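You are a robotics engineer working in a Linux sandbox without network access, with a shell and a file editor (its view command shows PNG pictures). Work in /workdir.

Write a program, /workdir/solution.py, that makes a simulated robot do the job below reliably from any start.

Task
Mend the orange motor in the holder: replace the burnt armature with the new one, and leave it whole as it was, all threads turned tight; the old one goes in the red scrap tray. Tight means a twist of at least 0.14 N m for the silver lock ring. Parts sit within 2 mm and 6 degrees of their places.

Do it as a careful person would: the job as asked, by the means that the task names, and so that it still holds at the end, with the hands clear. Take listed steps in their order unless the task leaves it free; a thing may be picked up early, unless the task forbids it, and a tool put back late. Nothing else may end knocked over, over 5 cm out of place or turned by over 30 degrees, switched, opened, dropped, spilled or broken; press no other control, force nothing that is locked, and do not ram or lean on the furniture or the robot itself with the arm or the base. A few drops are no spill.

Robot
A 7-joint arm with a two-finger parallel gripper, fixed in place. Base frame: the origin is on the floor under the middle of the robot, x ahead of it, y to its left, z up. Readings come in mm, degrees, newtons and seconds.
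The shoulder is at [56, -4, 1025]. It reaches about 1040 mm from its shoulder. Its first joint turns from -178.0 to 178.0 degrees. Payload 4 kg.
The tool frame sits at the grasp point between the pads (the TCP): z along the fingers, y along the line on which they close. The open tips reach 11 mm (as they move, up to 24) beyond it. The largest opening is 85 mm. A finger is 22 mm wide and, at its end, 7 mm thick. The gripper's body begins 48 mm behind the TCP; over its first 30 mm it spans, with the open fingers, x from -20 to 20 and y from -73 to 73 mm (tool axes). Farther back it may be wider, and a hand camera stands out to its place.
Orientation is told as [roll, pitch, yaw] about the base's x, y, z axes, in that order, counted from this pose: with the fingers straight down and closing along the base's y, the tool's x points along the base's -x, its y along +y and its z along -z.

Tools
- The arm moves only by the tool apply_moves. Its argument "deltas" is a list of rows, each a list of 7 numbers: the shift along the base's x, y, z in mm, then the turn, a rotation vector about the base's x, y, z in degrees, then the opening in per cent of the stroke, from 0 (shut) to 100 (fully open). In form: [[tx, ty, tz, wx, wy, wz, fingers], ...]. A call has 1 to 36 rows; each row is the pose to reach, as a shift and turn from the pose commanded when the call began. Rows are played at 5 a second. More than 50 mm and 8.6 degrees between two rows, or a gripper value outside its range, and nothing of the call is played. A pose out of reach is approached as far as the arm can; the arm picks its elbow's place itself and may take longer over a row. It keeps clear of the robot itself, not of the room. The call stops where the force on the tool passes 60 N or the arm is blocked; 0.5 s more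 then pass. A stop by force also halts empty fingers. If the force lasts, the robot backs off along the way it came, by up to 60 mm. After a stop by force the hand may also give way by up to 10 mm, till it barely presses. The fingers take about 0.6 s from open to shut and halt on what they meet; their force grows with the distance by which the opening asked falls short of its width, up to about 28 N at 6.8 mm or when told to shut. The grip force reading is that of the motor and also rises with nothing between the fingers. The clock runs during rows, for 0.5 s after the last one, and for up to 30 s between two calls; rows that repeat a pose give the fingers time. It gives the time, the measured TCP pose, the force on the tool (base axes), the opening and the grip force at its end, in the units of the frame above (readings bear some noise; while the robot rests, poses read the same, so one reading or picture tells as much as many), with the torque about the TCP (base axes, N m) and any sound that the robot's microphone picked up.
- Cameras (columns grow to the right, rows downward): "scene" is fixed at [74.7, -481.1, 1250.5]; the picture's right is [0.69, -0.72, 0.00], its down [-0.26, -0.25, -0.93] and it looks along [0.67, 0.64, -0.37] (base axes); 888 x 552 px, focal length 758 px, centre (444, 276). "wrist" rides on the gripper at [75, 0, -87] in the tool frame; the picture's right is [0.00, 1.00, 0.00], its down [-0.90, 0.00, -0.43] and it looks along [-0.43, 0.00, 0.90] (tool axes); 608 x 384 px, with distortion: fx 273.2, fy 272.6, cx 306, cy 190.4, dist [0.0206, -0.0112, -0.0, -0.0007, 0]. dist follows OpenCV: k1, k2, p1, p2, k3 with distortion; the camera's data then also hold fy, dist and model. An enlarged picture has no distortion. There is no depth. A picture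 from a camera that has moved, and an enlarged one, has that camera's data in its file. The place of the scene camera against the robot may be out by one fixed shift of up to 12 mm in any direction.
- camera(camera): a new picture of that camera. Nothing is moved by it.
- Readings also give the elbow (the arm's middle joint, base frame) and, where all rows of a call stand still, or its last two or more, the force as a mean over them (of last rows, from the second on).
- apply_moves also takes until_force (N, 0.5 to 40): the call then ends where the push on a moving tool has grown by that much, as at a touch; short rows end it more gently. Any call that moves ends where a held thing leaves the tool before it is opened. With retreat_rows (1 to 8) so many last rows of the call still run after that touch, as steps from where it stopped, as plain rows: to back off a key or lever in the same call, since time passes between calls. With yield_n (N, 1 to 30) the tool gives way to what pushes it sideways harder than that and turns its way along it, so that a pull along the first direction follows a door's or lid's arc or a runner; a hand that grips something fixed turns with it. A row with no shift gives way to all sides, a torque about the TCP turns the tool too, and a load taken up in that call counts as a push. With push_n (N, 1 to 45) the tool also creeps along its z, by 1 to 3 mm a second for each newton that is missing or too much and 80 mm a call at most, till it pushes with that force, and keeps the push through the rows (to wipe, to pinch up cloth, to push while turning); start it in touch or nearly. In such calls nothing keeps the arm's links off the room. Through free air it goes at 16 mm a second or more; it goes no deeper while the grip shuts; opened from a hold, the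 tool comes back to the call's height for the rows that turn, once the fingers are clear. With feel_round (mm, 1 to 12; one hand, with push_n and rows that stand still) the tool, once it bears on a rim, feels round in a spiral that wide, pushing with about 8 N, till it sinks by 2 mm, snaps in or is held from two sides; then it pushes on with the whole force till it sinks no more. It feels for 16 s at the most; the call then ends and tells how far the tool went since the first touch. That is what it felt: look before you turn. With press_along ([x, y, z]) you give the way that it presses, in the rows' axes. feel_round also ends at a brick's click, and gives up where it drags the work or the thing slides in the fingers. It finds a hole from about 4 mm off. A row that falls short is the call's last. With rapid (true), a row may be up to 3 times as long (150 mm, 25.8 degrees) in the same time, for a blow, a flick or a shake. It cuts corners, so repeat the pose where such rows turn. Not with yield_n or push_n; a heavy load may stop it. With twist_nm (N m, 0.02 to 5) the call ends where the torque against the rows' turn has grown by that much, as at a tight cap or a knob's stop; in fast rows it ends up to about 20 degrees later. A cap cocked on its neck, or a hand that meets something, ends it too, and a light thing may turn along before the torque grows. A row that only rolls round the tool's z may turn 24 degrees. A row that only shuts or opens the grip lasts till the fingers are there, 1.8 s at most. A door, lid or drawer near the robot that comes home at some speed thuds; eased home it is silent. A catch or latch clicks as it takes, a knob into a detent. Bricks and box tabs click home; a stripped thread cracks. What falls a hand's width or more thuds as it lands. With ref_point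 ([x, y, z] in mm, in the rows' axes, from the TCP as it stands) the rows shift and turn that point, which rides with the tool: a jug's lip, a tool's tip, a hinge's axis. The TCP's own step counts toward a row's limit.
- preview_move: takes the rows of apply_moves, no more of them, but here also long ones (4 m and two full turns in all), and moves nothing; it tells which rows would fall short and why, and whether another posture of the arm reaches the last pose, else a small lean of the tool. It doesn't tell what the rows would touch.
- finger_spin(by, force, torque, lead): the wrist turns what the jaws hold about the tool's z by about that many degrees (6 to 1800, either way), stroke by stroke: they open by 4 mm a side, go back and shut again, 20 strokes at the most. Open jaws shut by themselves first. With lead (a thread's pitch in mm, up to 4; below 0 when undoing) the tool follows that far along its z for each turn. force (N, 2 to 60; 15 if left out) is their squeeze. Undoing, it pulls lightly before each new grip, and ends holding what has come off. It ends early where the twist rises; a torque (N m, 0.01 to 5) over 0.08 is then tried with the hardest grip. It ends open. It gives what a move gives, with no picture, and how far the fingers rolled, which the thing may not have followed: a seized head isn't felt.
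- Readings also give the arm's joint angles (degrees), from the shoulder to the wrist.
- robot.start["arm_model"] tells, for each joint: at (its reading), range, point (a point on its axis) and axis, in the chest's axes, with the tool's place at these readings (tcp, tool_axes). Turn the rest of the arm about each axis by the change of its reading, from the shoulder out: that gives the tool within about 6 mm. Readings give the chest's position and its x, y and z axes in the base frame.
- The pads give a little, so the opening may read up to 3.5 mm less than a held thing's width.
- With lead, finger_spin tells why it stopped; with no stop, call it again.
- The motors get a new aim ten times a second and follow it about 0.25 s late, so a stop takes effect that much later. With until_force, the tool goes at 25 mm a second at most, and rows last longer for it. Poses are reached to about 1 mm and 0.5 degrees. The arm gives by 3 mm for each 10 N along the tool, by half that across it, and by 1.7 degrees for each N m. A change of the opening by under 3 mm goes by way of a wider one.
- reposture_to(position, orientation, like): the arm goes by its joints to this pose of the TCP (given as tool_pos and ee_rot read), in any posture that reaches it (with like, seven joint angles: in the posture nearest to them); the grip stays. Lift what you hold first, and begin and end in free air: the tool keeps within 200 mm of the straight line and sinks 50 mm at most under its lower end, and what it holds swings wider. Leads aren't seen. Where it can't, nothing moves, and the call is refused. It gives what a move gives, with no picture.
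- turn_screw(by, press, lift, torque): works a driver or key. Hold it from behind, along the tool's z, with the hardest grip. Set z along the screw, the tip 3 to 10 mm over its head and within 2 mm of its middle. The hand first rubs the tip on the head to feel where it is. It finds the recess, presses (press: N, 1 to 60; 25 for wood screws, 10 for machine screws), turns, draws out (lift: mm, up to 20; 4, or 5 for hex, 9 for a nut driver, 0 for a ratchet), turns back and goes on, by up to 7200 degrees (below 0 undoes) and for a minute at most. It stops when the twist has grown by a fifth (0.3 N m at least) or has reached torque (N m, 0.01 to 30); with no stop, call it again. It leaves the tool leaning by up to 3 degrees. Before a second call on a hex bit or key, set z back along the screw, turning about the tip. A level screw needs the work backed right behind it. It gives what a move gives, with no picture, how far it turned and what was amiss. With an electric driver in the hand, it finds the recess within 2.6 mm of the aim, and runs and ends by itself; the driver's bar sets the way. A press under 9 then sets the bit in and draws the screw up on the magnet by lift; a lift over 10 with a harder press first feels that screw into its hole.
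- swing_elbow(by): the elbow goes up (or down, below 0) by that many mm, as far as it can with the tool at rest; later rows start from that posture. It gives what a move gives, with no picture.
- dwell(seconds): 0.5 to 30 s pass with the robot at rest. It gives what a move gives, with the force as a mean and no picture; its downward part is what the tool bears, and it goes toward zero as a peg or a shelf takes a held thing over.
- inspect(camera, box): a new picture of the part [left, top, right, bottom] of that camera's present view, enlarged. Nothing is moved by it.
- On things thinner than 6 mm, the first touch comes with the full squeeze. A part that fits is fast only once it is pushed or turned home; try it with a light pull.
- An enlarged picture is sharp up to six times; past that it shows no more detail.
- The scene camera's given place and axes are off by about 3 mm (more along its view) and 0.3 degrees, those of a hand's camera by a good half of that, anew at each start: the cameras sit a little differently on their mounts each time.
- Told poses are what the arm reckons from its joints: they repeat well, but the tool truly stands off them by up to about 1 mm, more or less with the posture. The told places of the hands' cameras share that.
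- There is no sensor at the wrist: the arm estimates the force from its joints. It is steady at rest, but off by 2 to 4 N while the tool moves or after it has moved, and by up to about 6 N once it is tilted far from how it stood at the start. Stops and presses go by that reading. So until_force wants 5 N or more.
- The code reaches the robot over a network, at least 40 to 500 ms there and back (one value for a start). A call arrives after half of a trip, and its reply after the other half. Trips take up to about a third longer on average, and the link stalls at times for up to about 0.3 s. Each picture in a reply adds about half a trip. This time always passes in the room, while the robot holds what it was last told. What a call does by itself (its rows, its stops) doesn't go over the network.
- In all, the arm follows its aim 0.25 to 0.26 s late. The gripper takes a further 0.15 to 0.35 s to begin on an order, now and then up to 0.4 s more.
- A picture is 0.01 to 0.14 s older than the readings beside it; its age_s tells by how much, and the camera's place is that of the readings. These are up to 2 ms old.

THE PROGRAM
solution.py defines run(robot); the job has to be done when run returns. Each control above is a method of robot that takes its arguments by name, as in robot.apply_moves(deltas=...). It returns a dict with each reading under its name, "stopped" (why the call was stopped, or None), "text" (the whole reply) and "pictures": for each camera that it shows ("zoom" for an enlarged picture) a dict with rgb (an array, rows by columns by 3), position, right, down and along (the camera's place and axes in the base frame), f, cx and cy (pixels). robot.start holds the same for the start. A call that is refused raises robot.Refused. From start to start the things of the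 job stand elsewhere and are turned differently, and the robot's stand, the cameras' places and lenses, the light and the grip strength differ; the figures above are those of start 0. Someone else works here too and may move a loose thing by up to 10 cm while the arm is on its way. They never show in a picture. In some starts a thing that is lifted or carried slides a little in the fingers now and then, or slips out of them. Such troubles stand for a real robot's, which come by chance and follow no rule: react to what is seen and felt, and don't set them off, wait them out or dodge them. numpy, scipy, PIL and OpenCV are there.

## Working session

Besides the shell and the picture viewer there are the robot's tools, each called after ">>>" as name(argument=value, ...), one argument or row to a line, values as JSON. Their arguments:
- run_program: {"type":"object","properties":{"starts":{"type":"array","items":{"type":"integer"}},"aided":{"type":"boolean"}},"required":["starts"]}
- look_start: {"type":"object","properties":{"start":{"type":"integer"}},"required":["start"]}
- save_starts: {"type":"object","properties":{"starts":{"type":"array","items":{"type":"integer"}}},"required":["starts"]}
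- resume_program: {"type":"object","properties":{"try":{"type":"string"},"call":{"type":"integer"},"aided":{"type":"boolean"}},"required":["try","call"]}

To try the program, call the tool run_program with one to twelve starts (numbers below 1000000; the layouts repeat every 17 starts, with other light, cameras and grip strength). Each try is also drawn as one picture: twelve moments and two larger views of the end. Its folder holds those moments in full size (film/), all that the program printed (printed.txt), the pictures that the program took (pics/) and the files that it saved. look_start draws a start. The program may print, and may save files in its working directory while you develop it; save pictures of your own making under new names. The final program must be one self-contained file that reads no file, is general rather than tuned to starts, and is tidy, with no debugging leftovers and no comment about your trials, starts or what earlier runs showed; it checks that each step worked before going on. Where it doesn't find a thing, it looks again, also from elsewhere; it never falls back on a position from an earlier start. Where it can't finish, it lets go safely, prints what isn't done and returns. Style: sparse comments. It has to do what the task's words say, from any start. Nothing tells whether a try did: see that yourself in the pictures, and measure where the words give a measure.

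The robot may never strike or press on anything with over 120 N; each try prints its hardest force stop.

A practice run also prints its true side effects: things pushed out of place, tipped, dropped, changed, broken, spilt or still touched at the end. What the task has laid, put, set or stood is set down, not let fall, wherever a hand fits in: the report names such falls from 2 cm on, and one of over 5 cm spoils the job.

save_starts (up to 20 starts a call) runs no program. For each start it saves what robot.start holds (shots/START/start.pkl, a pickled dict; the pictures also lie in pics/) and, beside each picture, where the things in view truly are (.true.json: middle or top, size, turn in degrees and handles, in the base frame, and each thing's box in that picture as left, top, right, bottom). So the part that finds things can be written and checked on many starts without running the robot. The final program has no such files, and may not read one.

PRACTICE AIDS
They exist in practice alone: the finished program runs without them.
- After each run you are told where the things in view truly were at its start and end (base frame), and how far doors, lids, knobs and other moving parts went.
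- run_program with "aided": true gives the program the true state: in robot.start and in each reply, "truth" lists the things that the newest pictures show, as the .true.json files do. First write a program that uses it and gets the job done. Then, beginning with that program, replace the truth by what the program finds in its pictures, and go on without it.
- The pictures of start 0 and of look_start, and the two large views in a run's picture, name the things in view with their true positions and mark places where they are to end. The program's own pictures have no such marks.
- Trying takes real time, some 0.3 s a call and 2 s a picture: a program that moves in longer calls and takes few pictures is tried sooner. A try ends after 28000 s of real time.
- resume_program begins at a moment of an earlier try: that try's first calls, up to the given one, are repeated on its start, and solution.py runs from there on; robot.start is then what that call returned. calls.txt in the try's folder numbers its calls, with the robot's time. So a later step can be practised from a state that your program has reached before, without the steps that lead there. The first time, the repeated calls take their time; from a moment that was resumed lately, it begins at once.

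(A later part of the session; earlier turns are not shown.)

```bash
cd /workdir && sed -n 520,1030p solution.py
```

```text
        return (found - doubt).sum() - 10 * sunk, foot, axes[:, 2], found.mean()

    kept = []
    for _, middle, axes in sorted(guesses, key=lambda g: -g[0]):
        if len(kept) < 8 and all(axes[:, 2] @ a[:, 2] < 0.9 or gap(middle, m) > 4 for m, a in kept):
            kept.append((middle, axes))
    return max((refine(*guess) for guess in kept), key=lambda r: r[0])[1:]


def own_colour(view, part, foot, axis):
    """How much of the part's outline, and of a band round it, has the part's colour."""
    points, _ = outline(part, foot, Rot.align_vectors([axis], [UP])[0].as_matrix(), view.eye)
    corners = cv2.convexHull(np.round(view.project(points)).astype(np.int32))
    inside = cv2.fillConvexPoly(np.zeros(view.rgb.shape[:2], np.uint8), corners, 1) > 0
    away = cv2.distanceTransform((~inside).astype(np.uint8), cv2.DIST_L2, 3) * view.depth(foot) / view.K[0, 0]
    own = coloured(view.rgb, part.colour)
    return [own[mask].sum() / (mask.sum() + 1) for mask in (inside, (away > 1) & (away < 5))]


def identify(views, part, near, reach, on_motor):
    """The foot and axis of the part, if these two views show it."""
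    foot, axis, match = fit_fallen(views, part, near, reach, on_motor)
    inside, around = max(own_colour(view, part, foot, axis) for view in views)
    share = {NEW: 0.8, BURNT: 1.05 if on_motor else 0.9}.get(part, 0.7)
    if match < share * part.clear or inside < {NEW: 0.1, SPACER: 0.55}.get(part, 0.28):
        return None
    if part is SPACER and around > 0.45:
        return None
    if part is PLATE:
        # The disc looks alike from both sides, but for the towers.
        middle = views[0].project(foot + axis * part.waist + grid((9, 1.0), (9, 1.0)) @ views[0].axes[:2])
        towers = np.mean(coloured(views[0].sample(middle), 'brass')) > 0.08
        if towers != (axis @ (views[0].eye - foot) > 0):
            foot, axis = foot + 2 * part.waist * axis, -axis
    if part in ROTORS and abs(axis[2]) < 0.1:
        level = at(heading(bearing(axis)), 0)
        foot, axis = foot + (axis - level) * part.height / 2, level
    return foot, axis


def changed(plan, before):
    """The cells of a plan that look different in an earlier one."""
    now, old = (cv2.blur(np.dstack([0.5 * np.log(p.rgb[..., 1] + 5), *hues(p.rgb)]), (3, 3)) for p in (plan, before))
    near = np.ones((7, 7))
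    return (np.maximum(now - cv2.dilate(old, near), cv2.erode(old, near) - now).max(-1) > 0.16) | ~before.seen


def either_end(part, foot, axis):
    """The ways to tell a part's foot and axis; the spacer is alike at both ends."""
    return [(foot, axis)] + [(foot + axis * part.height, -axis)] * (part is SPACER)


def standing_lean(axis):
    """The lean of the hand at which a part with this axis in the tool frame is upright."""
    return np.degrees(np.arctan2(axis[0], -axis[2]))


def resting_lean(part, axis):
    """The lean for setting it down: near enough to upright to settle so, or else, like any armature, on its side."""
    wanted = standing_lean(axis)
    lean = np.clip(wanted, *LEANS)
    if part in ROTORS or abs(wanted - lean) > 45 and part not in (PLATE, RING):
        return np.clip(wanted - np.copysign(90, wanted), *LEANS)
    return lean


def side_grip(part, foot, axis, yaw, lean, waist, width):
    """The tool's position for a grip on a fallen part that keeps the tips off the bench, now and when it is set down."""
    R = posture(yaw, lean)
    later = R @ posture(yaw, resting_lean(part, R.T @ axis)).T @ UP
    across, deep = (grid((9, 0.5), (6, 0.5)) + [0, 8]).T
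    tips = foot + axis * waist - across[:, None] * R[:, 0] + deep[:, None] * R[:, 2]
    corners = tips + np.array([-11, 11])[:, None, None] * R[:, 0]
    merit = np.minimum(np.minimum(11 - abs(across), deep), 6) + 0.05 * deep
    merit += 6 * np.minimum(corners[..., 2].min(0) - part.lowest(foot, axis) - 1.3, 0)
    merit += 0.7 * np.minimum((corners @ later).min(0) - part.lowest(foot, axis, later) - (5 if part is PLATE else 1), 0)
    if axis[2] > -0.6 and waist != CORE:
        merit += 3 * np.minimum(((corners - foot) @ axis).min(0) - min(part.tips, waist - 3), 0)
    return tips[merit.argmax()] - tip_reach(width) * R[:, 2], merit.max()


def motor_guesses(view):
    """Places where the scene picture shows a bell-sized blue patch, those with orange under them first."""
    found = []
    for centre, box, _ in blobs(coloured(view.rgb, 'blue'), 12):
        p = view.on_level(centre, USUAL_BENCH + 93)
        size = box[2] * view.depth(p) / view.K[0, 0] / 30
        if view.depth(p) > 200 and 300 < gap(p, SHOULDER) < 850 and 0.5 < size < 2:
            front = bearing(view.eye - p)
            can = [at(p[:2] + 17.5 * heading(front + a), USUAL_BENCH + h) for a in range(-70, 71, 10) for h in range(56, 72, 3)]
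            r, b = hues(view.sample(view.project(can)))
            found.append((2 * min(np.mean(r - b > 0.9), 0.3) - abs(np.log(size)), p[:2]))
    return [xy for _, xy in sorted(found, key=lambda f: -f[0])]


def bells_from_above(view):
    """Pixels of the round, bell-sized blue patches."""
    out = []
    for centre, box, _ in blobs(spread(coloured(view.rgb, 'blue'), 1), 60):
        size = box[2:4] * view.depth(view.on_level(centre, USUAL_BENCH + 98)) / view.K[0, 0]
        if np.all((size > 24) & (size < 48)):
            out.append(box[:2] + (box[2:4] - 1) / 2)
    return out


def wood_colour(view, centre, z):
    plan = Plan(view, centre, z, 200, 4.0)
    rgb = plan.rgb[plan.seen & (plan.pixels[..., 1] < ABOVE_FINGERS)]
    r, b = hues(rgb)
    rgb = rgb[(r > 0.02) & (r < 0.4) & (b < -0.08) & (b > -0.55)]
    if len(rgb) < 200:
        raise Trouble('the bench top is not to be seen')
    return np.median(rgb[rgb[:, 1] > np.percentile(rgb[:, 1], 30)], axis=0)


def find_tray(view, centre, bench):
    """The middle of the red tray and the heading of its long side."""
    plan = Plan(view, centre, bench + TRAY_RIM, 450, 1.5)
    for _, _, mask in blobs(shrink(spread(coloured(plan.rgb, 'red') & plan.seen, 2), 2), 2500):
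        middle, (a, b), angle = cv2.minAreaRect(np.argwhere(shrink(mask, 2))[:, ::-1].astype(np.float32))
        if np.allclose((np.array([max(a, b), min(a, b)]) + 5) * plan.cell, TRAY_SIZE, atol=16):
            return plan.place(middle), angle + 90 * (b > a)
    return None


def bare(rgb, light):
    """Cells of a plan that show plain wood, away from any sharp edge."""
    shade = np.log(cv2.GaussianBlur(rgb[..., 1], (0, 0), 1.0) + 5)
    return coloured(rgb, 'wood', light) & (np.hypot(*np.gradient(shade)) < 0.05)


def cover(view, plan, posts, bench):
    """The cells of a plan that these (xy, radius, height) posts hide from the view."""
    mask = np.zeros(plan.seen.shape, np.uint8)
    for xy, radius, height in posts:
        rims = [at(xy + (radius + 4) * heading(a), bench + h) for a in range(0, 360, 20) for h in (0, height + 4)]
        cells = (view.on_level(view.project(rims), plan.z)[:, :2] - plan.origin) / plan.cell
        cv2.fillConvexPoly(mask, cv2.convexHull(np.round(cells).astype(np.int32)), 1)
    return mask > 0


def copper_spots(views, centre, bench):
    """Places where both views show an armature's worth of copper at the height of one standing in its block."""
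    plans = [Plan(v, centre, bench + BLOCK_FOOT + 45, 300, 1.5) for v in views]
    both = np.all([spread(coloured(p.rgb, 'copper') & p.seen, 1) for p in plans], axis=0)
    found = [(box[4], plans[0].place(c)) for c, box, _ in blobs(both, 30) if max(box[2:4]) * plans[0].cell < 40]
    return [xy for _, xy in sorted(found, key=lambda f: -f[0]) if gap(xy, centre) > 45]


class BenchMap:
    """How far each place on the bench is from clutter, and from the tall leaflet."""

    def __init__(self, views, centre, bench):
        self.bench = bench
        plans = [Plan(v, centre, bench, 420, 2.0) for v in views]
        self.plan = plans[0]
        wood, white = False, True
        for view, p in zip(views, plans):
            seen, light = p.seen & (p.pixels[..., 1] < ABOVE_FINGERS), wood_colour(view, centre, bench)[1]
            rgb = cv2.blur(p.rgb, (2, 2))
            wood = wood | bare(rgb, light) & seen
            white = white & (coloured(rgb, 'pale', light) | ~seen)
        self.top = spread(hull(max(blobs(shrink(wood, 2)), key=lambda b: b[1][4])[2]), 3)
        self.wood = wood & self.top
        tall = np.zeros(wood.shape, bool)
        for _, _, mask in blobs(shrink(white & ~wood & self.top & self.plan.seen, 2), 1000):
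            # What lies behind the leaflet is not seen, and counts as part of it.
            cells = np.argwhere(mask)[:, ::-1]
            corners = cv2.convexHull(np.vstack([cells, 4 * cells - 3 * (len(mask) // 2)]).astype(np.int32))
            tall |= cv2.fillConvexPoly(np.zeros(mask.shape, np.uint8), corners, 1) > 0
        self.tall, self.edge = self.distances(spread(tall, 2)), self.distances(~self.top)
        self.leave_out([])

    def leave_out(self, known):
        """Takes the (xy, radius) discs of known things out of the clutter."""
        clutter = self.top & ~self.wood
        for xy, radius in known:
            clutter &= np.linalg.norm(self.plan.xy - xy, axis=-1) > radius
        self.clutter = self.distances(spread(shrink(clutter, 1), 1))

    def distances(self, mask):
        outside, inside = (cv2.distanceTransform(m.astype(np.uint8), cv2.DIST_L2, 5).clip(0, 500) for m in (~mask, mask))
        return (outside - inside) * self.plan.cell

    def look_up(self, table, xy):
        k = np.clip(np.round((np.asarray(xy)[..., :2] - self.plan.origin) / self.plan.cell).astype(int), 0, len(table) - 1)
        return table[k[..., 1], k[..., 0]]

    def is_open(self, xy):
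        return self.look_up(self.edge, xy) > 5 and self.look_up(self.tall, xy) > 5

    def leaflet_room(self, points, radius=0.0):
        return np.maximum(self.look_up(self.tall, points) - radius, points[..., 2] - self.bench - 275)

    def room(self, points, posts):
        """The least distance of these points from all that stands on the bench; posts are (xy, radius, height)."""
        height = points[..., 2] - self.bench
        room = np.minimum(np.maximum(self.look_up(self.clutter, points), height - 28), self.leaflet_room(points))
        for xy, radius, top in posts:
            room = np.minimum(room, np.maximum(np.linalg.norm(points[..., :2] - xy, axis=-1) - radius, height - top))
        return room.min(-1)


def find_bush(view, near, z):
    """The middle of the brass bush on the bell, at the level z."""
    plan = Plan(view, near, z, 18, 0.2)
    discs = [box for _, box, _ in blobs(shrink(plan.rgb[..., 0] - plan.rgb[..., 2] > 15, 1), 400)
             if np.abs(box[2:4] * plan.cell - 10).max() < 2.5]
    if len(discs) != 1:
        return None
    circle = np.array([*plan.place(discs[0][:2] + (discs[0][2:4] - 1) / 2), 5.0])
    outward = np.array([at(heading(a), 0) for a in range(0, 360, 6)])
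    for reach in (1.2, 0.5):
        edge = trace(view, at(circle, z) + circle[2] * outward, outward, reach, np.array([1.0, 0.3, 0.0]))
        fit = least_squares(lambda c: np.linalg.norm(edge[:, :2] - c[:2], axis=1) - c[2], circle, loss='soft_l1', f_scale=0.05)
        circle = fit.x
    return at(circle, z) if np.median(np.abs(fit.fun)) < 0.08 else None


def solve_mount(sightings, z=None):
    """The bush's place and the camera's mounting error, from (picture, direction in camera axes) pairs."""
    def misses(q):
        out = []
        for pic, ray in sightings:
            eye, axes = remount(pic, q[3:])
            v = axes @ (q[:3] - eye)
            out += list((v[:2] - ray[:2] / ray[2] * v[2]) / 0.12)
        return np.concatenate([out, q[3:6] / 2.0, q[6:] / 0.18, [0.0 if z is None else (q[2] - z) / 0.2]])
    pic, ray = sightings[-1]
    eye, axes = remount(pic, np.zeros(6))
    fit = least_squares(misses, np.concatenate([eye + ray @ axes, np.zeros(6)]), x_scale=[1] * 6 + [0.1] * 3)
    return fit.x[:3], fit.x[3:], 0.12 * np.abs(fit.fun[:2 * len(sightings)]).max()


class Job:
    def __init__(self, robot):
        self.robot, self.arm = robot, Arm(robot)
        self.mount, self.gains, self.bench = np.zeros(6), 1.0, USUAL_BENCH
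        self.motor = self.map = self.tray = self.block = self.first_views = None
        self.places = {}    # where parts stand on the bench
        self.held = self.foot = self.axis = None    # the part in the fingers, with its foot and axis in the tool frame
        self.plate_turn = self.plate_heading = None    # the line of the brush towers, now and as it was in the motor
        self.misses = []    # the yaws and leans of the grips that have failed since the last good one

    # Looking

    def look(self):
        return View(self.robot.camera(camera='wrist')['pictures']['wrist'], self.mount, self.gains)

    def zoom(self, point, span):
        v = EYE_AXES @ (self.arm.R.T @ (point - self.arm.pos) - EYE - self.mount[:3])
        lens = self.robot.start['pictures']['wrist']
        size = np.array(lens['rgb'].shape[1::-1], float)
        half = size / 2 * np.clip(lens['f'] * span / v[2] / size[1], 1 / 6, 1)
        middle = np.clip([lens['cx'], lens['cy']] + lens['f'] * v[:2] / v[2], half, size - half)
        box = [int(round(b)) for b in (*(middle - half), *(middle + half))]
        return View(self.robot.inspect(camera='wrist', box=box)['pictures']['zoom'], self.mount, self.gains)

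    def close_up(self, part, foot, axis=UP, margin=0.0):
        return self.zoom(foot + axis * 0.7 * part.height, margin + (56 if part in ROTORS else 2 * part.radius + 20))

    def overlook(self, xy, aside=0.0):
        """A picture straight down on the bench around xy, from above everything on it."""
        yaw = outward_yaw(xy)
        pos = at(xy + 130 * heading(yaw) + aside * heading(yaw + 90), self.bench + 292)
        self.travel(pos, yaw, 25.0, None if self.held else 85.0)
        return self.look()

    def find_motor(self):
        guesses = motor_guesses(View(self.robot.start['pictures']['scene']))[:3]
        self.arm.go(at(self.arm.aim, max(self.arm.aim[2], self.bench + 360)))
        self.arm.untwist()
        for near in guesses + [SHOULDER[:2] + 620 * heading(a) for a in (0, -35, 35, -70, 70)]:
            first = self.overlook(near)
            seen = sorted((first.on_level(p, self.bench + 98) for p in bells_from_above(first)), key=lambda p: gap(p, near))
            for point in seen[:3]:
                # A drawing of the motor on the leaflet shifts differently between two views than the motor does.
                second = self.overlook(point[:2], 70.0)
                again = [second.on_level(p, self.bench + 98) for p in bells_from_above(second)]
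                match = [p for p in again if gap(p, point) < 3 + 0.03 * gap(first.eye, second.eye)]
                if match:
                    self.motor = (match[0][:2] + point[:2]) / 2
                    self.gains = WOOD / wood_colour(second, self.motor, self.bench)
                    return
        raise Trouble('the motor is not to be found')

    def survey(self):
        """Maps the bench anew and finds the tray and the new armature on it."""
        views = [self.overlook(self.motor, aside) for aside in (-20.0, 110.0)][::-1]
        self.map = BenchMap(views, self.motor, self.bench)
        self.first_views = self.first_views or views
        self.places.pop(NEW, None)
        spots = [xy for xy in copper_spots(views, self.motor, self.bench) if self.map.is_open(xy)]
        if spots and self.held is not NEW:
            self.places[NEW] = spots[0]
        self.note_places()
        if not self.held:
            self.arm.untwist()
        self.tray = next(filter(None, (find_tray(v, self.motor, self.bench) for v in views)), None)
        return views

    def note_places(self, *disc):
        known = [(xy, self.footprint(part)[0][0] + 10) for part, xy in self.places.items()]
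        self.map.leave_out([(self.motor, 52.0)] + known + [disc] * bool(disc))

    def turned(self, degrees):
        """The yaw over the motor that is turned so far the way that takes the camera away from the leaflet."""
        yaws = outward_yaw(self.motor) + np.array([-90, 90])
        side = np.argmax([self.map.look_up(self.map.tall, self.motor - 110 * heading(yaw)) for yaw in yaws])
        return outward_yaw(self.motor) + degrees * (2 * side - 1)

    def calibrate(self):
        """Finds the motor's axis, the bench's height and the camera's true place on the hand."""
        sightings, near = [], self.motor
        yaw = outward_yaw(self.motor)
        for turn, back, height in ((0, 0, 190), (0, 55, 150), (0, 0, 128), (0, -25, 150), (90, 0, 128), (150, 0, 160), (150, 0, 128)):
            pos = at(near + back * heading(yaw), self.bench + height)
            while not in_reach(pos, yaw, 0.0) and gap(pos, SHOULDER) > 500:
                pos += at(5 * heading(yaw), 0)
            self.travel(pos, self.turned(turn), 0.0, 85.0)
            view = self.zoom(at(near, self.bench + BUSH_TOP), 50)
            bush = find_bush(view, near, self.bench + BUSH_TOP)
            if bush is not None:
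                sightings.append((view.pic, view.axes @ (bush - view.eye)))
                near = bush[:2] if len(sightings) == 1 else near
        if len(sightings) < 5:
            raise Trouble("the motor's top is not to be seen clearly")
        bush, self.mount, _ = solve_mount(sightings)
        self.motor, self.bench = bush[:2], bush[2] - BUSH_TOP
        self.feel_bench()
        bush, self.mount, miss = solve_mount(sightings, self.bench + BUSH_TOP)
        self.motor = bush[:2]
        if miss > 0.8:
            raise Trouble('the views of the motor do not agree')

    def feel_bench(self):
        for _ in range(3):
            xy, yaw, _ = self.free_spot(8.0, lambda yaw, lean: tip_reach(0) * UP, 0.0, 20.0)
            self.travel(at(xy, self.carry_height()), yaw, 0.0, 0.0)
            if self.spot_is_bare(xy):
                self.move(at(xy, self.bench + tip_reach(0) + 12))
                touched = self.arm.go(at(xy, self.bench + tip_reach(0) - 12), step=1.0, hold=0, until_force=5)
                felt = self.arm.pos[2] - tip_reach(0)
                if touched and abs(felt - self.bench) < 8:
                    self.bench = self.map.bench = felt
                    return
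            self.survey()
        raise Trouble('no bare place on the bench to feel')

    def recognise(self, view, part, foot, reach, share):
        """The foot of the upright part, if the view shows it within reach of this one."""
        foot, match = fit_outline(view, part, foot, np.eye(3), reach)
        if match < share * part.clear:
            return None
        if part is PLATE:
            line = tower_heading(view, foot)
            if line is None:
                return None
            self.plate_turn = line if self.plate_turn is None else self.plate_turn + wrap(line - self.plate_turn, 180)
        return foot

    def see_on_bench(self, part, foot, reach, share=0.68):
        return self.recognise(self.close_up(part, foot, margin=2 * reach - 8), part, foot, (reach, reach, 0), share)

    def see_in_motor(self, part):
        """How far above its seat the part sits on the motor's axis; None if it is not there."""
        seat = at(self.motor, self.bench + part.seat)
        for back, height in ((0, 155 if part in ROTORS else 135), (20, 155)):
            yaw = outward_yaw(self.motor)
            self.travel(at(self.motor + back * heading(yaw), self.bench + height), yaw, 0.0, part.width + 16)
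            foot = self.recognise(self.close_up(part, seat), part, seat + 3 * UP, (0.35, 0.35, 6), 0.72 if part in (BELL, *ROTORS) else 0.5)
            if foot is not None:
                return foot[2] - seat[2]
        return None

    def see_held(self, higher=3.0):
        """Measures how the part now sits in the fingers; false if it is askew past telling."""
        arm, part = self.arm, self.held
        foot, axis, across = arm.pos + arm.R @ self.foot, arm.R @ self.axis, arm.R[:, 1]
        view = self.close_up(part, foot, axis, margin=4 + 14 * (part in ROTORS))
        pads = foot + axis * (axis @ (arm.pos + arm.R[:, 2] * (tip_reach(arm.width) - 3) - foot))
        foot, axes, match = fit_held(view, part, foot, np.column_stack([np.cross(across, axis), across, axis]), pads, higher)
        if match < 0.55 * part.clear:
            return False
        self.foot = arm.R.T @ (foot - arm.pos)
        if axes[:, 2] @ axis < np.cos(np.radians(2.5)):
            self.axis = arm.R.T @ axes[:, 2]
        return True

    def grip_depth(self):
        """How much of the held part's length lies between the pads."""
        top = 56.4 if self.held in ROTORS else self.held.height
        return top - self.axis @ (tip_reach(self.held.width) * UP - self.foot)

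    # Getting about

    @staticmethod
    def footprint(part):
        return [(34.0, 21.0), (12.0, 80.0)] if part is NEW else [(part.radius, part.height)]

    def posts(self, leave_out=None):
        posts = [(self.motor, 48.0, 24.0), (self.motor, 27.0, 55.0), (self.motor, 22.0, 86.0), (self.motor, 15.0, 106.0)]
        posts += [(self.block, 34.0, 21.0)] * (self.block is not None)
        return posts + [(xy, *size) for part, xy in self.places.items() if part is not leave_out for size in self.footprint(part)]

    def hand_room(self, pos, yaw, lean, opening, leave_out=None):
        """How far the hand and forearm stay from everything, with the tool at these positions."""
        hand, R, pos = hand_outline(opening), posture(yaw, lean), np.asarray(pos)[..., None, :]
        points, wrist = pos + hand @ R.T, pos - WRIST_TO_TCP * R[:, 2]
        body = points[..., hand[:, 2] < -40, 2].min(-1) - self.bench
        forearm = self.map.leaflet_room(wrist + np.linspace(0, 0.45, 6)[:, None] * (SHOULDER + 250 * UP - wrist) - 40 * UP, 80).min(-1)
        return np.min([self.map.room(points, self.posts(leave_out)), 2 * body - 8, forearm], axis=0)

    def carry_height(self):
        if self.held is None:
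            return self.bench + SHAFT_TOP + 50
        hangs = np.linalg.norm(self.foot) + self.held.radius * abs(self.axis[0])
        return self.bench + max(SHAFT_TOP + 40, (CAN_RIM + 14 if self.held in ROTORS else SHAFT_TOP + 16) + hangs)

    def move(self, pos, yaw=None, lean=None, **options):
        stopped = self.arm.go(pos, yaw, lean, **options)
        self.check_hold(stopped)
        if stopped and np.linalg.norm(self.arm.pos - pos) > (20 if stopped == OUT_OF_REACH else 4):
            raise Trouble(f'the arm was stopped on its way ({stopped})')

    def check_hold(self, stopped=''):
        if self.held and ('left the tool' in stopped or self.arm.width < 2.2):
            self.held = None
            raise Slipped

    def rise(self, step=12.0, **options):
        if self.arm.aim[2] < self.carry_height() - 1:
            self.move(at(self.arm.aim, self.carry_height()), step=step, hold=0, **options)

    def detour(self, goal, yaw, lean, opening):
        """A place to go by and turn at, where the straight way passes too near the leaflet."""
        arm, s = self.arm, np.linspace(0, 1, 24)
        turn = arm.turn_to(yaw, goal)
        hands = np.array([hand_outline(opening) @ posture(arm.yaw + turn * k, arm.lean + (lean - arm.lean) * k).T for k in s])

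        def room(a, b, hand):
            return self.map.leaflet_room((a + (b - a) * s[:, None])[:, None] + hand).min()

        enough = min(18, room(arm.aim, arm.aim, hands[0]) - 3, room(goal, goal, hands[-1]) - 3)
        if room(arm.aim, goal, hands) >= enough:
            return None
        height = max(self.carry_height(), min(arm.aim[2], goal[2]))
        vias = [at((arm.aim + goal)[:2] / 2 + shift, height) for shift in grid((200, 25.0), (200, 25.0))]
        vias = [v for v in vias if gap(v, SHOULDER) > 350 and in_reach(v, arm.yaw, lean) and in_reach(v, yaw, lean)]
        return max(vias, default=None, key=lambda v: min(enough, room(arm.aim, v, hands[0]), room(v, v, hands), room(v, goal, hands[-1]))
                   - 0.01 * (gap(arm.aim, v) + gap(v, goal)))

    def travel(self, pos, yaw, lean=0.0, opening=None):
        """Up, across and down; big leans are taken up and left on the spot."""
        arm = self.arm
        level = np.clip(lean, -24, 30)
        if gap(arm.aim, pos) > 60 or abs(wrap(yaw - arm.yaw)) > 10 or arm.aim[2] < self.bench + SHAFT_TOP + 15:
            self.rise()
        if not -25 < arm.lean < 31:
            self.move(arm.aim, lean=np.clip(arm.lean, 0, 30), hold=0)
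        over = at(pos, max(pos[2], min(self.carry_height(), arm.aim[2] + 1)))
        over = pos if over[2] < pos[2] + 8 else over
        step = 18.0 if self.held else 35.0
        via = self.detour(over, yaw, level, max(arm.width, opening or 0.0)) if self.map else None
        if via is not None:
            self.move(via, step=step, hold=0)
            self.move(via, yaw, level, hold=0)
        self.move(over, yaw, level, opening=opening, step=step, hold=3)
        if level != lean:
            arm.raise_elbow()
            self.move(over, lean=lean, hold=3)
            arm.raise_elbow()
        if over[2] > pos[2]:
            self.move(pos, step=step / 2, hold=3)

    def best_reachable(self, options):
        """The best of these (merit, position, yaw, lean, ...) options that the arm can take up, without its merit."""
        for _, pos, yaw, lean, *more in sorted(options, key=lambda o: -o[0])[:16]:
            if self.arm.can_reach(at(pos, self.carry_height()), pos, yaw, lean):
                return pos, yaw, lean, *more
        return None

    def free_spot(self, radius, offset, wanted, opening):
        """The bare place near the motor with most room for a part and the hand, which leans as wanted if it can.

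        offset gives the tool's position from that place for a yaw and a lean."""
        xy = grid((340, 10.0), (340, 10.0)) + self.motor
        reach = np.linalg.norm(xy - SHOULDER[:2], axis=1)
        inland = (self.map.look_up(self.map.edge, xy) > radius + 30) & (self.map.look_up(self.map.tall, xy) > 52)
        xy = xy[(reach < 770) & (reach > 380) & inland]
        foot = np.column_stack([xy, np.full(len(xy), self.bench)])
        own = self.map.room(foot[:, None], self.posts()) - radius
        foot, own = foot[own > 6], own[own > 6]
        site = 0.1 * np.minimum(self.map.look_up(self.map.edge, foot), 110) - 0.05 * np.linalg.norm(foot[:, :2] - self.motor, axis=1)
        for margin, lean in product((6.0, 1.5), [*np.linspace(wanted, 0, 1 + int(abs(wanted) / 6)), 6.0, 12.0]):
            options = []
            for turn in range(-150, 151, 15):
                yaw = outward_yaw(self.motor) + turn
                pos = foot + offset(yaw, lean)
                fit = np.flatnonzero(in_reach(pos, yaw, lean) & in_reach(pos * [1, 1, 0] + self.carry_height() * UP, yaw, lean))
                hand = self.hand_room(pos[fit], yaw, lean, opening)
                merit = np.minimum(np.minimum(own[fit], hand + 8), 28) + site[fit] - 0.03 * abs(turn) - 100 * (hand < margin)
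                options += [(merit[k], pos[fit[k]], yaw, lean) for k in np.argsort(-merit)[:2] if hand[k] >= margin]
            best = self.best_reachable(options)
            if best:
                return (best[0] - offset(*best[1:]))[:2], *best[1:]
        raise Trouble('there is no room on the bench')

    def spot_is_bare(self, xy):
        view = self.look()
        plan = Plan(view, xy, self.bench, 24, 2.0)
```

```bash
cd /workdir && sed -n 1030,1536p solution.py
```

```text
        plan = Plan(view, xy, self.bench, 24, 2.0)
        open_to_view = plan.seen & (plan.pixels[..., 1] < 150) & (np.linalg.norm(plan.xy - xy, axis=-1) < 24)
        wood = coloured(cv2.blur(plan.rgb, (2, 2)), 'wood', 0.7 * wood_colour(view, xy, self.bench)[1])
        return np.sum(open_to_view & ~wood) < 20

    # Taking hold

    def grasp_pose(self, part, foot, yaw, lean):
        tips = foot + UP * (part.tips + 8 * np.sin(np.radians(abs(lean))))
        return tips - tip_reach(part.width) * posture(yaw, lean)[:, 2]

    def is_askew(self, part, yaw):
        """Whether this grip is one that serves only to shift the plate, and not to fit it."""
        return part is PLATE and abs(wrap(self.plate_turn - 90 - yaw, 180)) > 8

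    def choose_grasp(self, part, foot):
        """The yaw, lean and opening, within reach, with the most room round the hand."""
        options = []
        for turn, lean, spare in product(range(-180, 180, 15), range(-24, 25, 6), (16, 8)):
            yaw = turn + (self.plate_turn if part is PLATE else outward_yaw(foot))
            pos, off = self.grasp_pose(part, foot, yaw, lean), abs(wrap(yaw - outward_yaw(foot)))
            if (off < 151 or part is PLATE) and in_reach(at(pos, self.bench + (168 if part is NEW else 156)), yaw, lean):
                room = self.hand_room(pos, yaw, lean, part.width + spare, part)
                missed = sum(abs(wrap(yaw - y, 180)) < 25 for y, _ in self.misses)
                merit = min(room, 14) + 3 * min(room - 3, 0) - 0.8 * abs(lean) - 0.02 * off + 0.75 * spare
                options.append((merit - 20 * missed - 18 * self.is_askew(part, yaw), yaw, lean, part.width + spare))
        if not options:
            raise Trouble(f'the {part.name} is out of reach')
        return max(options)[1:]

    def close_on(self, part, foot, width, axis=UP, goal=None):
        """Goes down round the part and grips; false if the fingers meet something first or shut to the wrong width."""
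        arm = self.arm
        goal = self.grasp_pose(part, foot, arm.yaw, arm.lean) if goal is None else goal
        opening = arm.width
        self.misses.append((arm.yaw, arm.lean))
        arm.go(goal, step=3.0, hold=3, until_force=8)
        if np.linalg.norm(arm.pos - goal) > 1.8:
            return False
        arm.jaws(0)
        if not min(part.width, width) - 1.2 < arm.width < max(part.width, width) + 1.4:
            arm.jaws(opening)
            return False
        self.held, self.misses = part, []
        self.foot, self.axis = arm.R.T @ (foot - arm.pos) * [1, 0, 1], arm.R.T @ axis * [1, 0, 1]
        self.axis /= np.linalg.norm(self.axis)
        return True

    def take_from_motor(self, part, rise):
        foot = at(self.motor, self.bench + part.seat + rise * (rise > 2))
        yaw = outward_yaw(self.motor)
        if part is PLATE:
            yaw += wrap(self.plate_turn - 90 - yaw, 180)
        self.move(at(self.motor, self.arm.aim[2]), yaw, hold=0)
        self.move(self.grasp_pose(part, foot, 0, 0) + 8 * UP, step=8.0)
        if self.close_on(part, foot, part.width):
            self.rise(5.0, until_force=25)

    def take_from_bench(self, part):
        """Takes a standing part up; a plate that can only be gripped askew is moved to a free place instead."""
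        foot = at(self.places[part], self.bench + BLOCK_FOOT * (part is NEW))
        yaw, lean, opening = self.choose_grasp(part, foot)
        askew = self.is_askew(part, yaw)
        self.travel(at(self.grasp_pose(part, foot, yaw, lean), self.carry_height()), yaw, lean, part.width + 16)
        foot = self.see_on_bench(part, foot, 12)
        if foot is not None:
            self.move(self.grasp_pose(part, foot, yaw, lean) + UP * (part.height - part.tips + 14), step=15.0, hold=3)
            foot = self.see_on_bench(part, foot, 5, 0.45)
        if foot is None:
            del self.places[part]
            return
        self.places[part] = foot[:2]
        if part is PLATE and not askew:
            yaw += wrap(self.plate_turn - 90 - yaw, 180)
        self.move(at(self.grasp_pose(part, foot, yaw, lean), self.arm.aim[2] - 4), yaw, opening=opening)
        if self.close_on(part, foot, TOWER if askew else part.width):
            self.block = foot[:2] if part is NEW else self.block
            del self.places[part]
            self.move(self.arm.aim + 20 * UP, step=4.0, hold=0)
            if askew:
                self.park()
        else:
            self.survey()

    def tray_room(self, points):
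        """How far these points are within the tray's walls."""
        middle, long_side = self.tray
        sides = np.abs((points[..., :2] - middle) @ np.column_stack([heading(long_side), heading(long_side + 90)]))
        return (np.array(TRAY_SIZE) / 2 - 2.5 - sides).min(-1)

    def fallen_grips(self, part, foot, axis, by_core):
        """The (merit, position, yaw, lean, width) of the grips across a fallen part's axis from which the hand can stand it up."""
        waist = CORE if by_core else part.waist
        width = part.width if part in ROTORS and not by_core else 2 * part.radius
        to_fit = part is NEW and not by_core
        leans = (-40, 92) if to_fit else (-180, 180) if part in ROTORS else LEANS
        yaws = outward_yaw(foot) + np.arange(-150, 151, 30) if abs(axis[2]) > 0.96 else bearing(axis) + np.array([0, 180])
        in_tray = self.tray and self.tray_room(foot + axis * part.height / 2) > 0
        for (foot, axis), yaw, lean in product(either_end(part, foot, axis), yaws, (-47, -36, -24, -12, 0, 12, 24, 40, 55)):
            yaw = outward_yaw(foot) + np.clip(wrap(yaw - outward_yaw(foot)), -168, 168)
            pos, hold = side_grip(part, foot, axis, yaw, lean, waist, width)
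            hand = pos + hand_outline(width + 12) @ posture(yaw, lean).T
            on_wall = in_tray and np.any((self.tray_room(hand) < 0) & (hand[:, 2] < self.bench + TRAY_RIM))
            if on_wall or self.map.leaflet_room(hand).min() < -10:
                continue
            wanted = standing_lean(posture(yaw, lean).T @ axis)
            short = min(abs(wanted - np.clip(wanted, *leans)), 60 if axis[2] > -0.6 else 180)
            room = self.hand_room(pos, yaw, lean, width + 12, part)
            missed = sum(abs(wrap(yaw - y)) + abs(lean - n) < 20 for y, n in self.misses)
            if in_reach(pos, yaw, lean) and in_reach(at(pos, self.carry_height()), yaw, lean):
                yield (2 * hold + 2 * min(room, 8) + 8 * min(room - 2, 0) - 0.6 * short - 0.15 * abs(wanted) * to_fit
                       - 0.1 * abs(lean) - 0.03 * abs(wrap(yaw - outward_yaw(foot))) - 15 * missed), pos, yaw, lean, width

    def take_fallen(self, part, foot, axis):
        """An armature is gripped by its commutator and by its core in turn, till one of them can be got at."""
        by_core = part in ROTORS and len(self.misses) % 2 == (part is NEW)
        best = self.best_reachable(self.fallen_grips(part, foot, axis, by_core))
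        if best is None and part in ROTORS:
            best = self.best_reachable(self.fallen_grips(part, foot, axis, not by_core))
        if best is None:
            raise Trouble(f'the {part.name} lies where the fingers cannot get at it')
        pos, yaw, lean, width = best
        foot, axis = min(either_end(part, foot, axis), key=lambda end: abs(standing_lean(posture(yaw, lean).T @ end[1]) - 15))
        self.travel(at(pos, max(pos[2] + 40, self.carry_height())), yaw, lean, width + 12)
        with suppress(Slipped):
            if self.close_on(part, foot, width, axis, pos):
                self.move(self.arm.aim + 30 * UP, step=4.0, hold=0, until_force=25)

    # Putting down

    def rest_pose(self, place, yaw, lean):
        """The tool's position that has the held part's middle over this place and its lowest point on it."""
        foot, axis = posture(yaw, lean) @ self.foot, posture(yaw, lean) @ self.axis
        return place - at(foot + axis * self.held.height / 2, self.held.lowest(foot, axis))

    def foot_height(self):
        return self.held.lowest(self.arm.pos + self.arm.R @ self.foot, self.arm.R @ self.axis)

    def lower_to(self, place, slack):
        """Lowers the held part till it touches; gives how far above this place it then is."""
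        goal = self.rest_pose(place, self.arm.yaw, self.arm.lean)
        self.check_hold(self.arm.go(goal - slack * UP, step=1.5, hold=0, until_force=6))
        return self.foot_height() - place[2]

    def roll_over(self):
        """With a flat part's rim on the bench, draws the hand round that point so that the part turns in the fingers toward its foot."""
        arm, radius = self.arm, self.held.radius
        axis = arm.R @ self.axis
        away, first = -at(heading(bearing(axis)), 0), np.arcsin(axis[2])
        arc = [radius * (away * (np.sin(a) - np.sin(first)) + UP * (np.cos(a) - np.cos(first))) for a in np.linspace(first, 0.7, 16)]
        arm.play([(arm.aim + shift - 1.5 * UP, arm.aim_R) for shift in arc])

    def let_go(self):
        part, self.held = self.held, None
        self.arm.jaws(self.arm.width + 14)
        self.move(self.arm.aim + UP * (part.height - part.tips + 12), step=6.0, hold=3)

    def park(self):
        """Sets the held part down on a bare place, as upright as the hand can lean; gives that place."""
        part = self.held
        for _ in range(3):
            wanted = resting_lean(part, self.axis)
            size = part.height / 2 if part in ROTORS else part.radius + 8 * (abs(wanted) > 25)
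            xy, yaw, lean = self.free_spot(size, partial(self.rest_pose, np.zeros(3)), wanted, self.arm.width + 18)
            place, turn = at(xy, self.bench), wrap(yaw - self.arm.yaw)
            self.travel(at(self.rest_pose(place, yaw, lean), self.carry_height()), yaw, lean)
            if part is PLATE:
                self.plate_turn += turn
            if self.spot_is_bare(xy):
                self.see_held()
                lean += np.clip(resting_lean(part, self.axis) - wanted, -12, 12)
                tilt = abs(standing_lean(self.axis) - lean)
                self.check_hold(self.arm.go(self.rest_pose(place, yaw, lean) + 16 * UP, lean=lean, step=14.0, until_force=15))
                high = self.lower_to(place, 6)
                if min(high, self.arm.pos[2] - tip_reach(part.width) - self.bench + 3) < 7 + 5 * (tilt > 10):
                    if part in (PLATE, RING) and 50 < tilt < 112:
                        self.roll_over()
                    self.let_go()
                    foot = self.see_on_bench(part, place, 6) if tilt < 15 else None
                    if foot is not None:
                        self.places[part] = foot[:2]
                    return xy
            self.survey()
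        raise Trouble(f'the {part.name} cannot be put down')

    def fitting_yaw(self, seat):
        yaw, lean = outward_yaw(self.motor), standing_lean(self.axis)
        if self.held is PLATE:
            yaw = self.arm.yaw + wrap(self.plate_heading - self.plate_turn)
            self.plate_turn = self.plate_heading
        elif abs(lean) > 25:
            others, options = [post for post in self.posts() if post[0] is not self.motor], []
            for turn in range(-135, 136, 15):
                pos = self.rest_pose(seat, yaw + turn, lean)
                if in_reach(pos, yaw + turn, lean):
                    room = self.map.room(pos + hand_outline(25) @ posture(yaw + turn, lean).T, others)
                    options.append((min(room, 25) - 0.05 * abs(turn), pos, yaw + turn, lean))
            best = self.best_reachable(options)
        return yaw

    def fit_in(self):
        """Lowers the held part on to its seat, shifting it a little where it catches; parks it if it will not go."""
        part = self.held
        seat = at(self.motor, self.bench + part.seat + THREAD * (part is RING))
        yaw, lean = self.fitting_yaw(seat), standing_lean(self.axis)
        if yaw is None:
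            return self.park()
        self.travel(at(self.rest_pose(seat, yaw, lean), self.carry_height()), yaw, lean)
        if not self.see_held(0.3) and part is not NEW:
            return self.park()
        start = self.bench + (CAN_RIM if part is NEW else SHAFT_TOP) + 4 - seat[2]
        for nudge in [(0, 0)] * 2 + [r * heading(yaw + a) for r in (0.9, 1.8, 3.0)[:2 + (part is NEW)] for a in (0, 180, 90, 270)]:
            place, lean = seat + at(nudge, 0), standing_lean(self.axis)
            self.move(self.rest_pose(place, yaw, lean) + start * UP, lean=lean, step=4.0, hold=3)
            high = self.lower_to(place, 4)
            if high > 1.5 and self.see_held(0.0):
                high = self.foot_height() - seat[2]
            if high < (4 if part is NEW else 1.8):
                return self.let_go()
            start = high + 3
            self.move(self.arm.aim + 3 * UP, step=1.5, hold=0)
        self.rise(4.0)
        self.park()

    def scrap(self):
        """Lays the held armature down in the tray, leaning so that it tips over as its end touches."""
        for _ in range(3):
            if self.tray:
                pos, yaw, lean, under = self.choose_tray_pose()
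                self.travel(at(pos, self.carry_height()), yaw, 0.0)
                view = self.look()
                if np.mean(coloured(view.sample(view.project(under)), 'red')) > 0.5:
                    self.move(at(pos, self.carry_height()), yaw, lean)
                    self.move(pos + 50 * UP, step=14.0)
                    stopped = self.arm.go(pos, step=2.5, hold=0, until_force=6)
                    self.check_hold(stopped)
                    if stopped == OUT_OF_REACH and self.arm.pos[2] > pos[2] + 20:
                        raise Trouble("the tray's floor is out of reach")
                    self.held = None
                    self.arm.jaws(self.arm.width + 16)
                    self.move(self.arm.aim + 25 * (UP - self.arm.aim_R[:, 2]), step=8.0, hold=0)
                    return
            self.survey()
        raise Trouble('the scrap tray is not to be found')

    def choose_tray_pose(self):
        """The position, yaw and lean for laying the armature down, and the points of the tray's floor beneath."""
        middle, long_side = self.tray
        upright, options = abs(standing_lean(self.axis)) < 45, []
        lean = 42.0 if upright else np.clip(resting_lean(BURNT, self.axis), -24, 30)
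        for k in range(4):
            yaw = long_side + 90 * k
            if upright:
                pos = at(middle + 14 * heading(yaw), self.bench + TRAY_FLOOR + 18) - tip_reach(BURNT.width) * posture(yaw, lean)[:, 2]
            else:
                pos = self.rest_pose(at(middle, self.bench + TRAY_FLOOR - 4), yaw, lean)
            off = abs(wrap(yaw - outward_yaw(middle)))
            if in_reach(at(pos, self.carry_height()), yaw, lean) and off < 135:
                options.append((min(self.hand_room(pos + 22 * UP, yaw, lean, 25), 20) + 6 * (k % 2 == 0) - 0.05 * off, pos, yaw, lean))
        best = self.best_reachable(options)
        if best is None:
            raise Trouble('the scrap tray is out of reach')
        floor = middle + grid((40, 10), (30, 10)) @ [heading(long_side), heading(long_side + 90)]
        return *best, np.array([at(xy, self.bench + TRAY_FLOOR) for xy in floor])

    def see_in_tray(self):
        """The place where something lies in the tray, if anything does."""
        views = self.survey()
        if not self.tray:
            return None
        plan = Plan(views[0], self.tray[0], self.bench + TRAY_FLOOR + 11, 90, 1.5)
        tray = coloured(plan.rgb, 'red')
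        things = blobs(shrink(hull(tray), 3) & ~spread(tray, 1), 200 / plan.cell ** 2) if tray.any() else []
        return plan.place(max(things, key=lambda b: b[1][4])[0]) if things else None

    # Finding what has been moved or dropped

    def clues(self, part, views):
        """Places that look different than at first, the likeliest to be this part first."""
        found = [(0.45, at(self.motor, self.bench + (42 if part in ROTORS else CAN_RIM - 8)))]
        plans = [Plan(View(v.pic, self.mount, self.gains), self.motor, self.bench + 6, 420, 1.0) for v in self.first_views + views]
        for view, plan in zip(views, plans[2:]):
            light = wood_colour(view, self.motor, self.bench)[1]
            own, known = coloured(plan.rgb, part.colour, light), cover(view, plan, self.posts()[2:], self.bench)
            new = plan.seen & (plan.pixels[..., 1] < ABOVE_FINGERS) & changed(plan, plans[0]) & changed(plan, plans[1])
            new &= (own | ~known & ~coloured(plan.rgb, 'wood', 0.6 * light))
            for _, box, mask in blobs(spread(shrink(new, 1), 3), 110):
                if max(box[2:4]) < 110:
                    size = box[4] / (3.2 * (part.radius + 3) ** 2)
                    merit = min(np.mean(own[mask & new]), 0.4) + 0.3 * min(size, 1 / size) - 0.45 * np.mean(known[mask])
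                    found.append((merit, at(plan.place(box[:2] + box[2:4] / 2), self.bench)))
        return [place for _, place in sorted(found, key=lambda f: -f[0]) if self.map.is_open(place)]

    def hover_by(self, xy):
        """Brings the camera over a place on the bench; false if no way there is free."""
        options = []
        for turn in range(-120, 121, 30):
            yaw = outward_yaw(xy) + turn
            for back, lean in ((40, 12.0), (90, 30.0)):
                pos = at(xy + back * heading(yaw), self.carry_height())
                room = self.hand_room(pos, yaw, lean, 40.0)
                if room > 6 and in_reach(pos, yaw, lean):
                    options.append((min(room, 20) - 0.05 * abs(turn) - 0.2 * lean, yaw, lean, pos))
        if options:
            _, yaw, lean, pos = max(options, key=lambda o: o[0])
            self.travel(pos, yaw, lean, 40.0)
        return bool(options)

    def examine(self, part, near):
        """The foot and axis of the part, if two close looks show it near this place."""
        arm, span = self.arm, 125 if part in ROTORS else 2 * part.radius + 50
        if not self.hover_by(near[:2]):
            return None
        on_motor = near[2] > self.bench + 30
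        middle = near + UP * (45 if on_motor and part in ROTORS else 10)
        first = self.zoom(middle, span)
        sides = [arm.aim + at(45 * heading(arm.yaw + a), 0) for a in (-90, 90, 0)]
        self.move(max(sides, key=lambda pos: min(self.hand_room(pos, arm.yaw, arm.lean, 40.0), 20) * in_reach(pos, arm.yaw, arm.lean)))
        found = identify([first, self.zoom(middle, span)], part, near, 32 if part in ROTORS and not on_motor else 20, on_motor)
        # The bare rim of the can looks much like the ring.
        return None if found and part is RING and gap(found[0], self.motor) < 2.5 and abs(found[1][2]) > 0.99 else found

    def search(self, part):
        """Looks over the bench from more and more places, and closely at each likely thing."""
        examined = []
        for outward, asides in ((0, ()), (150, (120.0, -20.0)), (30, (260.0, 400.0))):
            centre = self.motor - outward * heading(outward_yaw(self.motor))
            views = [self.overlook(centre, aside) for aside in asides] or self.survey()
            xy = self.places.pop(NEW, None) if part is NEW else None
            if xy is not None and self.hover_by(xy):
                foot = self.see_on_bench(NEW, at(xy, self.bench + BLOCK_FOOT), 12)
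                if foot is not None:
                    return foot, UP
            most = len(examined) + 5
            for place in self.clues(part, views):
                if len(examined) < most and all(np.linalg.norm(place - other) > 15 for other in examined):
                    examined.append(place)
                    found = self.examine(part, place)
                    if found:
                        return found
        raise Trouble(f'the {part.name} is not to be found')

    def recover(self, part, near=None):
        """Finds a part that was moved or dropped and stands it up; a lying armature is taken up instead."""
        self.places.pop(part, None)
        for _ in range(2 * TRIES):
            foot, axis = near is not None and self.examine(part, at(near, self.bench)) or self.search(part)
            level = self.bench + BLOCK_FOOT * (part is NEW)
            standing = self.see_on_bench(part, at(foot, level), 4) if axis[2] > 0.96 and abs(foot[2] - level) < 5 else None
            if standing is not None:
                self.places[part] = standing[:2]
                return self.note_places()
            self.note_places((foot + axis * part.height / 2)[:2], max(part.radius, part.height / 2) + 5)
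            self.take_fallen(part, foot, axis)
            if self.held is BURNT or self.held is NEW and self.arm.width < 12:
                return
            near = self.park() if self.held else foot[:2]
            if part in self.places:
                return self.note_places()
        raise Trouble(f'the {part.name} cannot be stood up again')

    # The steps

    def stroke(self, degrees, **options):
        """Turns the lock ring once, by 170 degrees at most, with the camera on the side away from the leaflet."""
        pos = at(self.motor, self.bench + RING.seat + 2 + tip_reach(RING.width))
        yaw = sorted(self.turned(end) for end in (-20, 150))[degrees > 0]
        if self.arm.aim[2] > pos[2] + 10:
            self.travel(at(self.motor, self.bench + 135), yaw, 0.0, RING.width + 20)
        self.move(pos, yaw, 0.0, opening=RING.width + 20, step=6.0)
        return self.arm.spin(by=degrees, force=40, lead=PITCH if degrees > 0 else -PITCH, **options)

    def undo_ring(self):
        if self.see_in_motor(RING) is None:
            raise Trouble('the lock ring is not to be seen')
        for _ in range(20):
            if 'come off' in self.stroke(-170):
                self.arm.grip, self.held = 0.0, RING
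                self.foot, self.axis = UP * (tip_reach(RING.width) - 1.5), -UP
                try:
                    if self.arm.width > RING.width - 2 and self.see_held() and self.grip_depth() > 7:
                        return self.move(at(self.motor, self.carry_height()), lean=0.0, step=4.0)
                    self.lower_to(at(self.motor, self.bench + RING.seat + THREAD), 4)
                except Slipped:
                    return
                self.let_go()
        raise Trouble('the lock ring does not come off')

    def remove(self, part):
        for _ in range(TRIES):
            try:
                if not self.held:
                    rise = self.see_in_motor(part)
                    if rise is None:
                        return self.recover(part)
                    if part is PLATE and self.plate_heading is None:
                        self.plate_heading = self.plate_turn
                    self.take_from_motor(part, rise)
                if self.held:
                    near = self.park()
                    return None if part in self.places else self.recover(part, near)
            except Slipped:
                pass
        raise Trouble(f'the {part.name} cannot be taken off')

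    def discard(self):
        """An armature that slips into the tray is taken up again and laid down."""
        self.survey()
        for _ in range(TRIES):
            try:
                rise = self.see_in_motor(BURNT)
                if rise is None:
                    self.recover(BURNT, self.see_in_tray())
                else:
                    self.take_from_motor(BURNT, rise)
                if self.held:
                    self.scrap()
                    if self.see_in_tray() is not None:
                        return
            except Slipped:
                pass
            except Trouble:
                if self.held:
                    raise
                break
        if self.see_in_tray() is None:
            raise Trouble('the burnt armature does not get into the tray')
        print('The burnt armature slipped into the tray and could not be laid down afresh.')

    def install(self, part):
        rise = None
        for _ in range(2 * TRIES):
            try:
                if rise is not None:
                    self.take_from_motor(part, rise)
                else:
                    if part not in self.places:
                        self.recover(part)
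                    if not self.held:
                        self.take_from_bench(part)
                    if not self.held:
                        continue
                if self.held:
                    self.fit_in()
            except Slipped:
                pass
            rise = None if part in self.places else self.see_in_motor(part)
            if rise is not None and rise < 2.2 + 1.2 * THREAD * (part is RING):
                return
        raise Trouble(f'the {part.name} cannot be fitted')

    def tighten_ring(self):
        """Turns the ring till it stops at twice the twist asked for, and stops there again."""
        stops = 0
        for _ in range(16):
            tight = 'torque' in self.stroke(60 if stops else 170, torque=0.3)
            stops += tight
            if stops > 1 and tight and abs(self.arm.r['fingers rolled']) < 15:
                break
        self.arm.grip = 80.0
        self.rise(6.0)
        rise = self.see_in_motor(RING)
        if not stops or rise is None or rise > 2.2:
            raise Trouble('the lock ring does not turn tight')

    def mend(self, todo):
        """Works through the steps, striking each off the list as it is done."""
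        self.find_motor()
        self.survey()
        self.calibrate()
        while todo:
            _, step = todo[0]
            step()
            todo.pop(0)
        self.overlook(self.motor)

    def steps(self):
        return ([('undo the lock ring', self.undo_ring)]
                + [(f'take off the {p.name}', partial(self.remove, p)) for p in (RING, BELL, SPACER, PLATE)]
                + [('put the burnt armature in the tray', self.discard)]
                + [(f'fit the {p.name}', partial(self.install, p)) for p in (NEW, PLATE, SPACER, BELL, RING)]
                + [('tighten the lock ring', self.tighten_ring)])

    def back_off(self):
        """Sets down whatever is held, on the bench, and lifts the hand clear."""
        arm = self.arm
        if self.held:
            try:
                self.park()
            except (Trouble, Slipped):
                pass
        if self.held:
            arm.go(at(arm.aim, self.bench + 15), step=4.0, hold=0, until_force=6)
            arm.jaws(arm.width + 14)
        arm.go(at(arm.aim, max(arm.aim[2], self.bench + 170)), step=10.0)


def run(robot):
    job = Job(robot)
    todo = job.steps()
    try:
        job.mend(todo)
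    except Exception as trouble:
        print(f'Stopped: {trouble}. Not done: {", ".join(name for name, _ in todo) or "nothing"}.')
        with suppress(robot.Refused):
            job.back_off()
```

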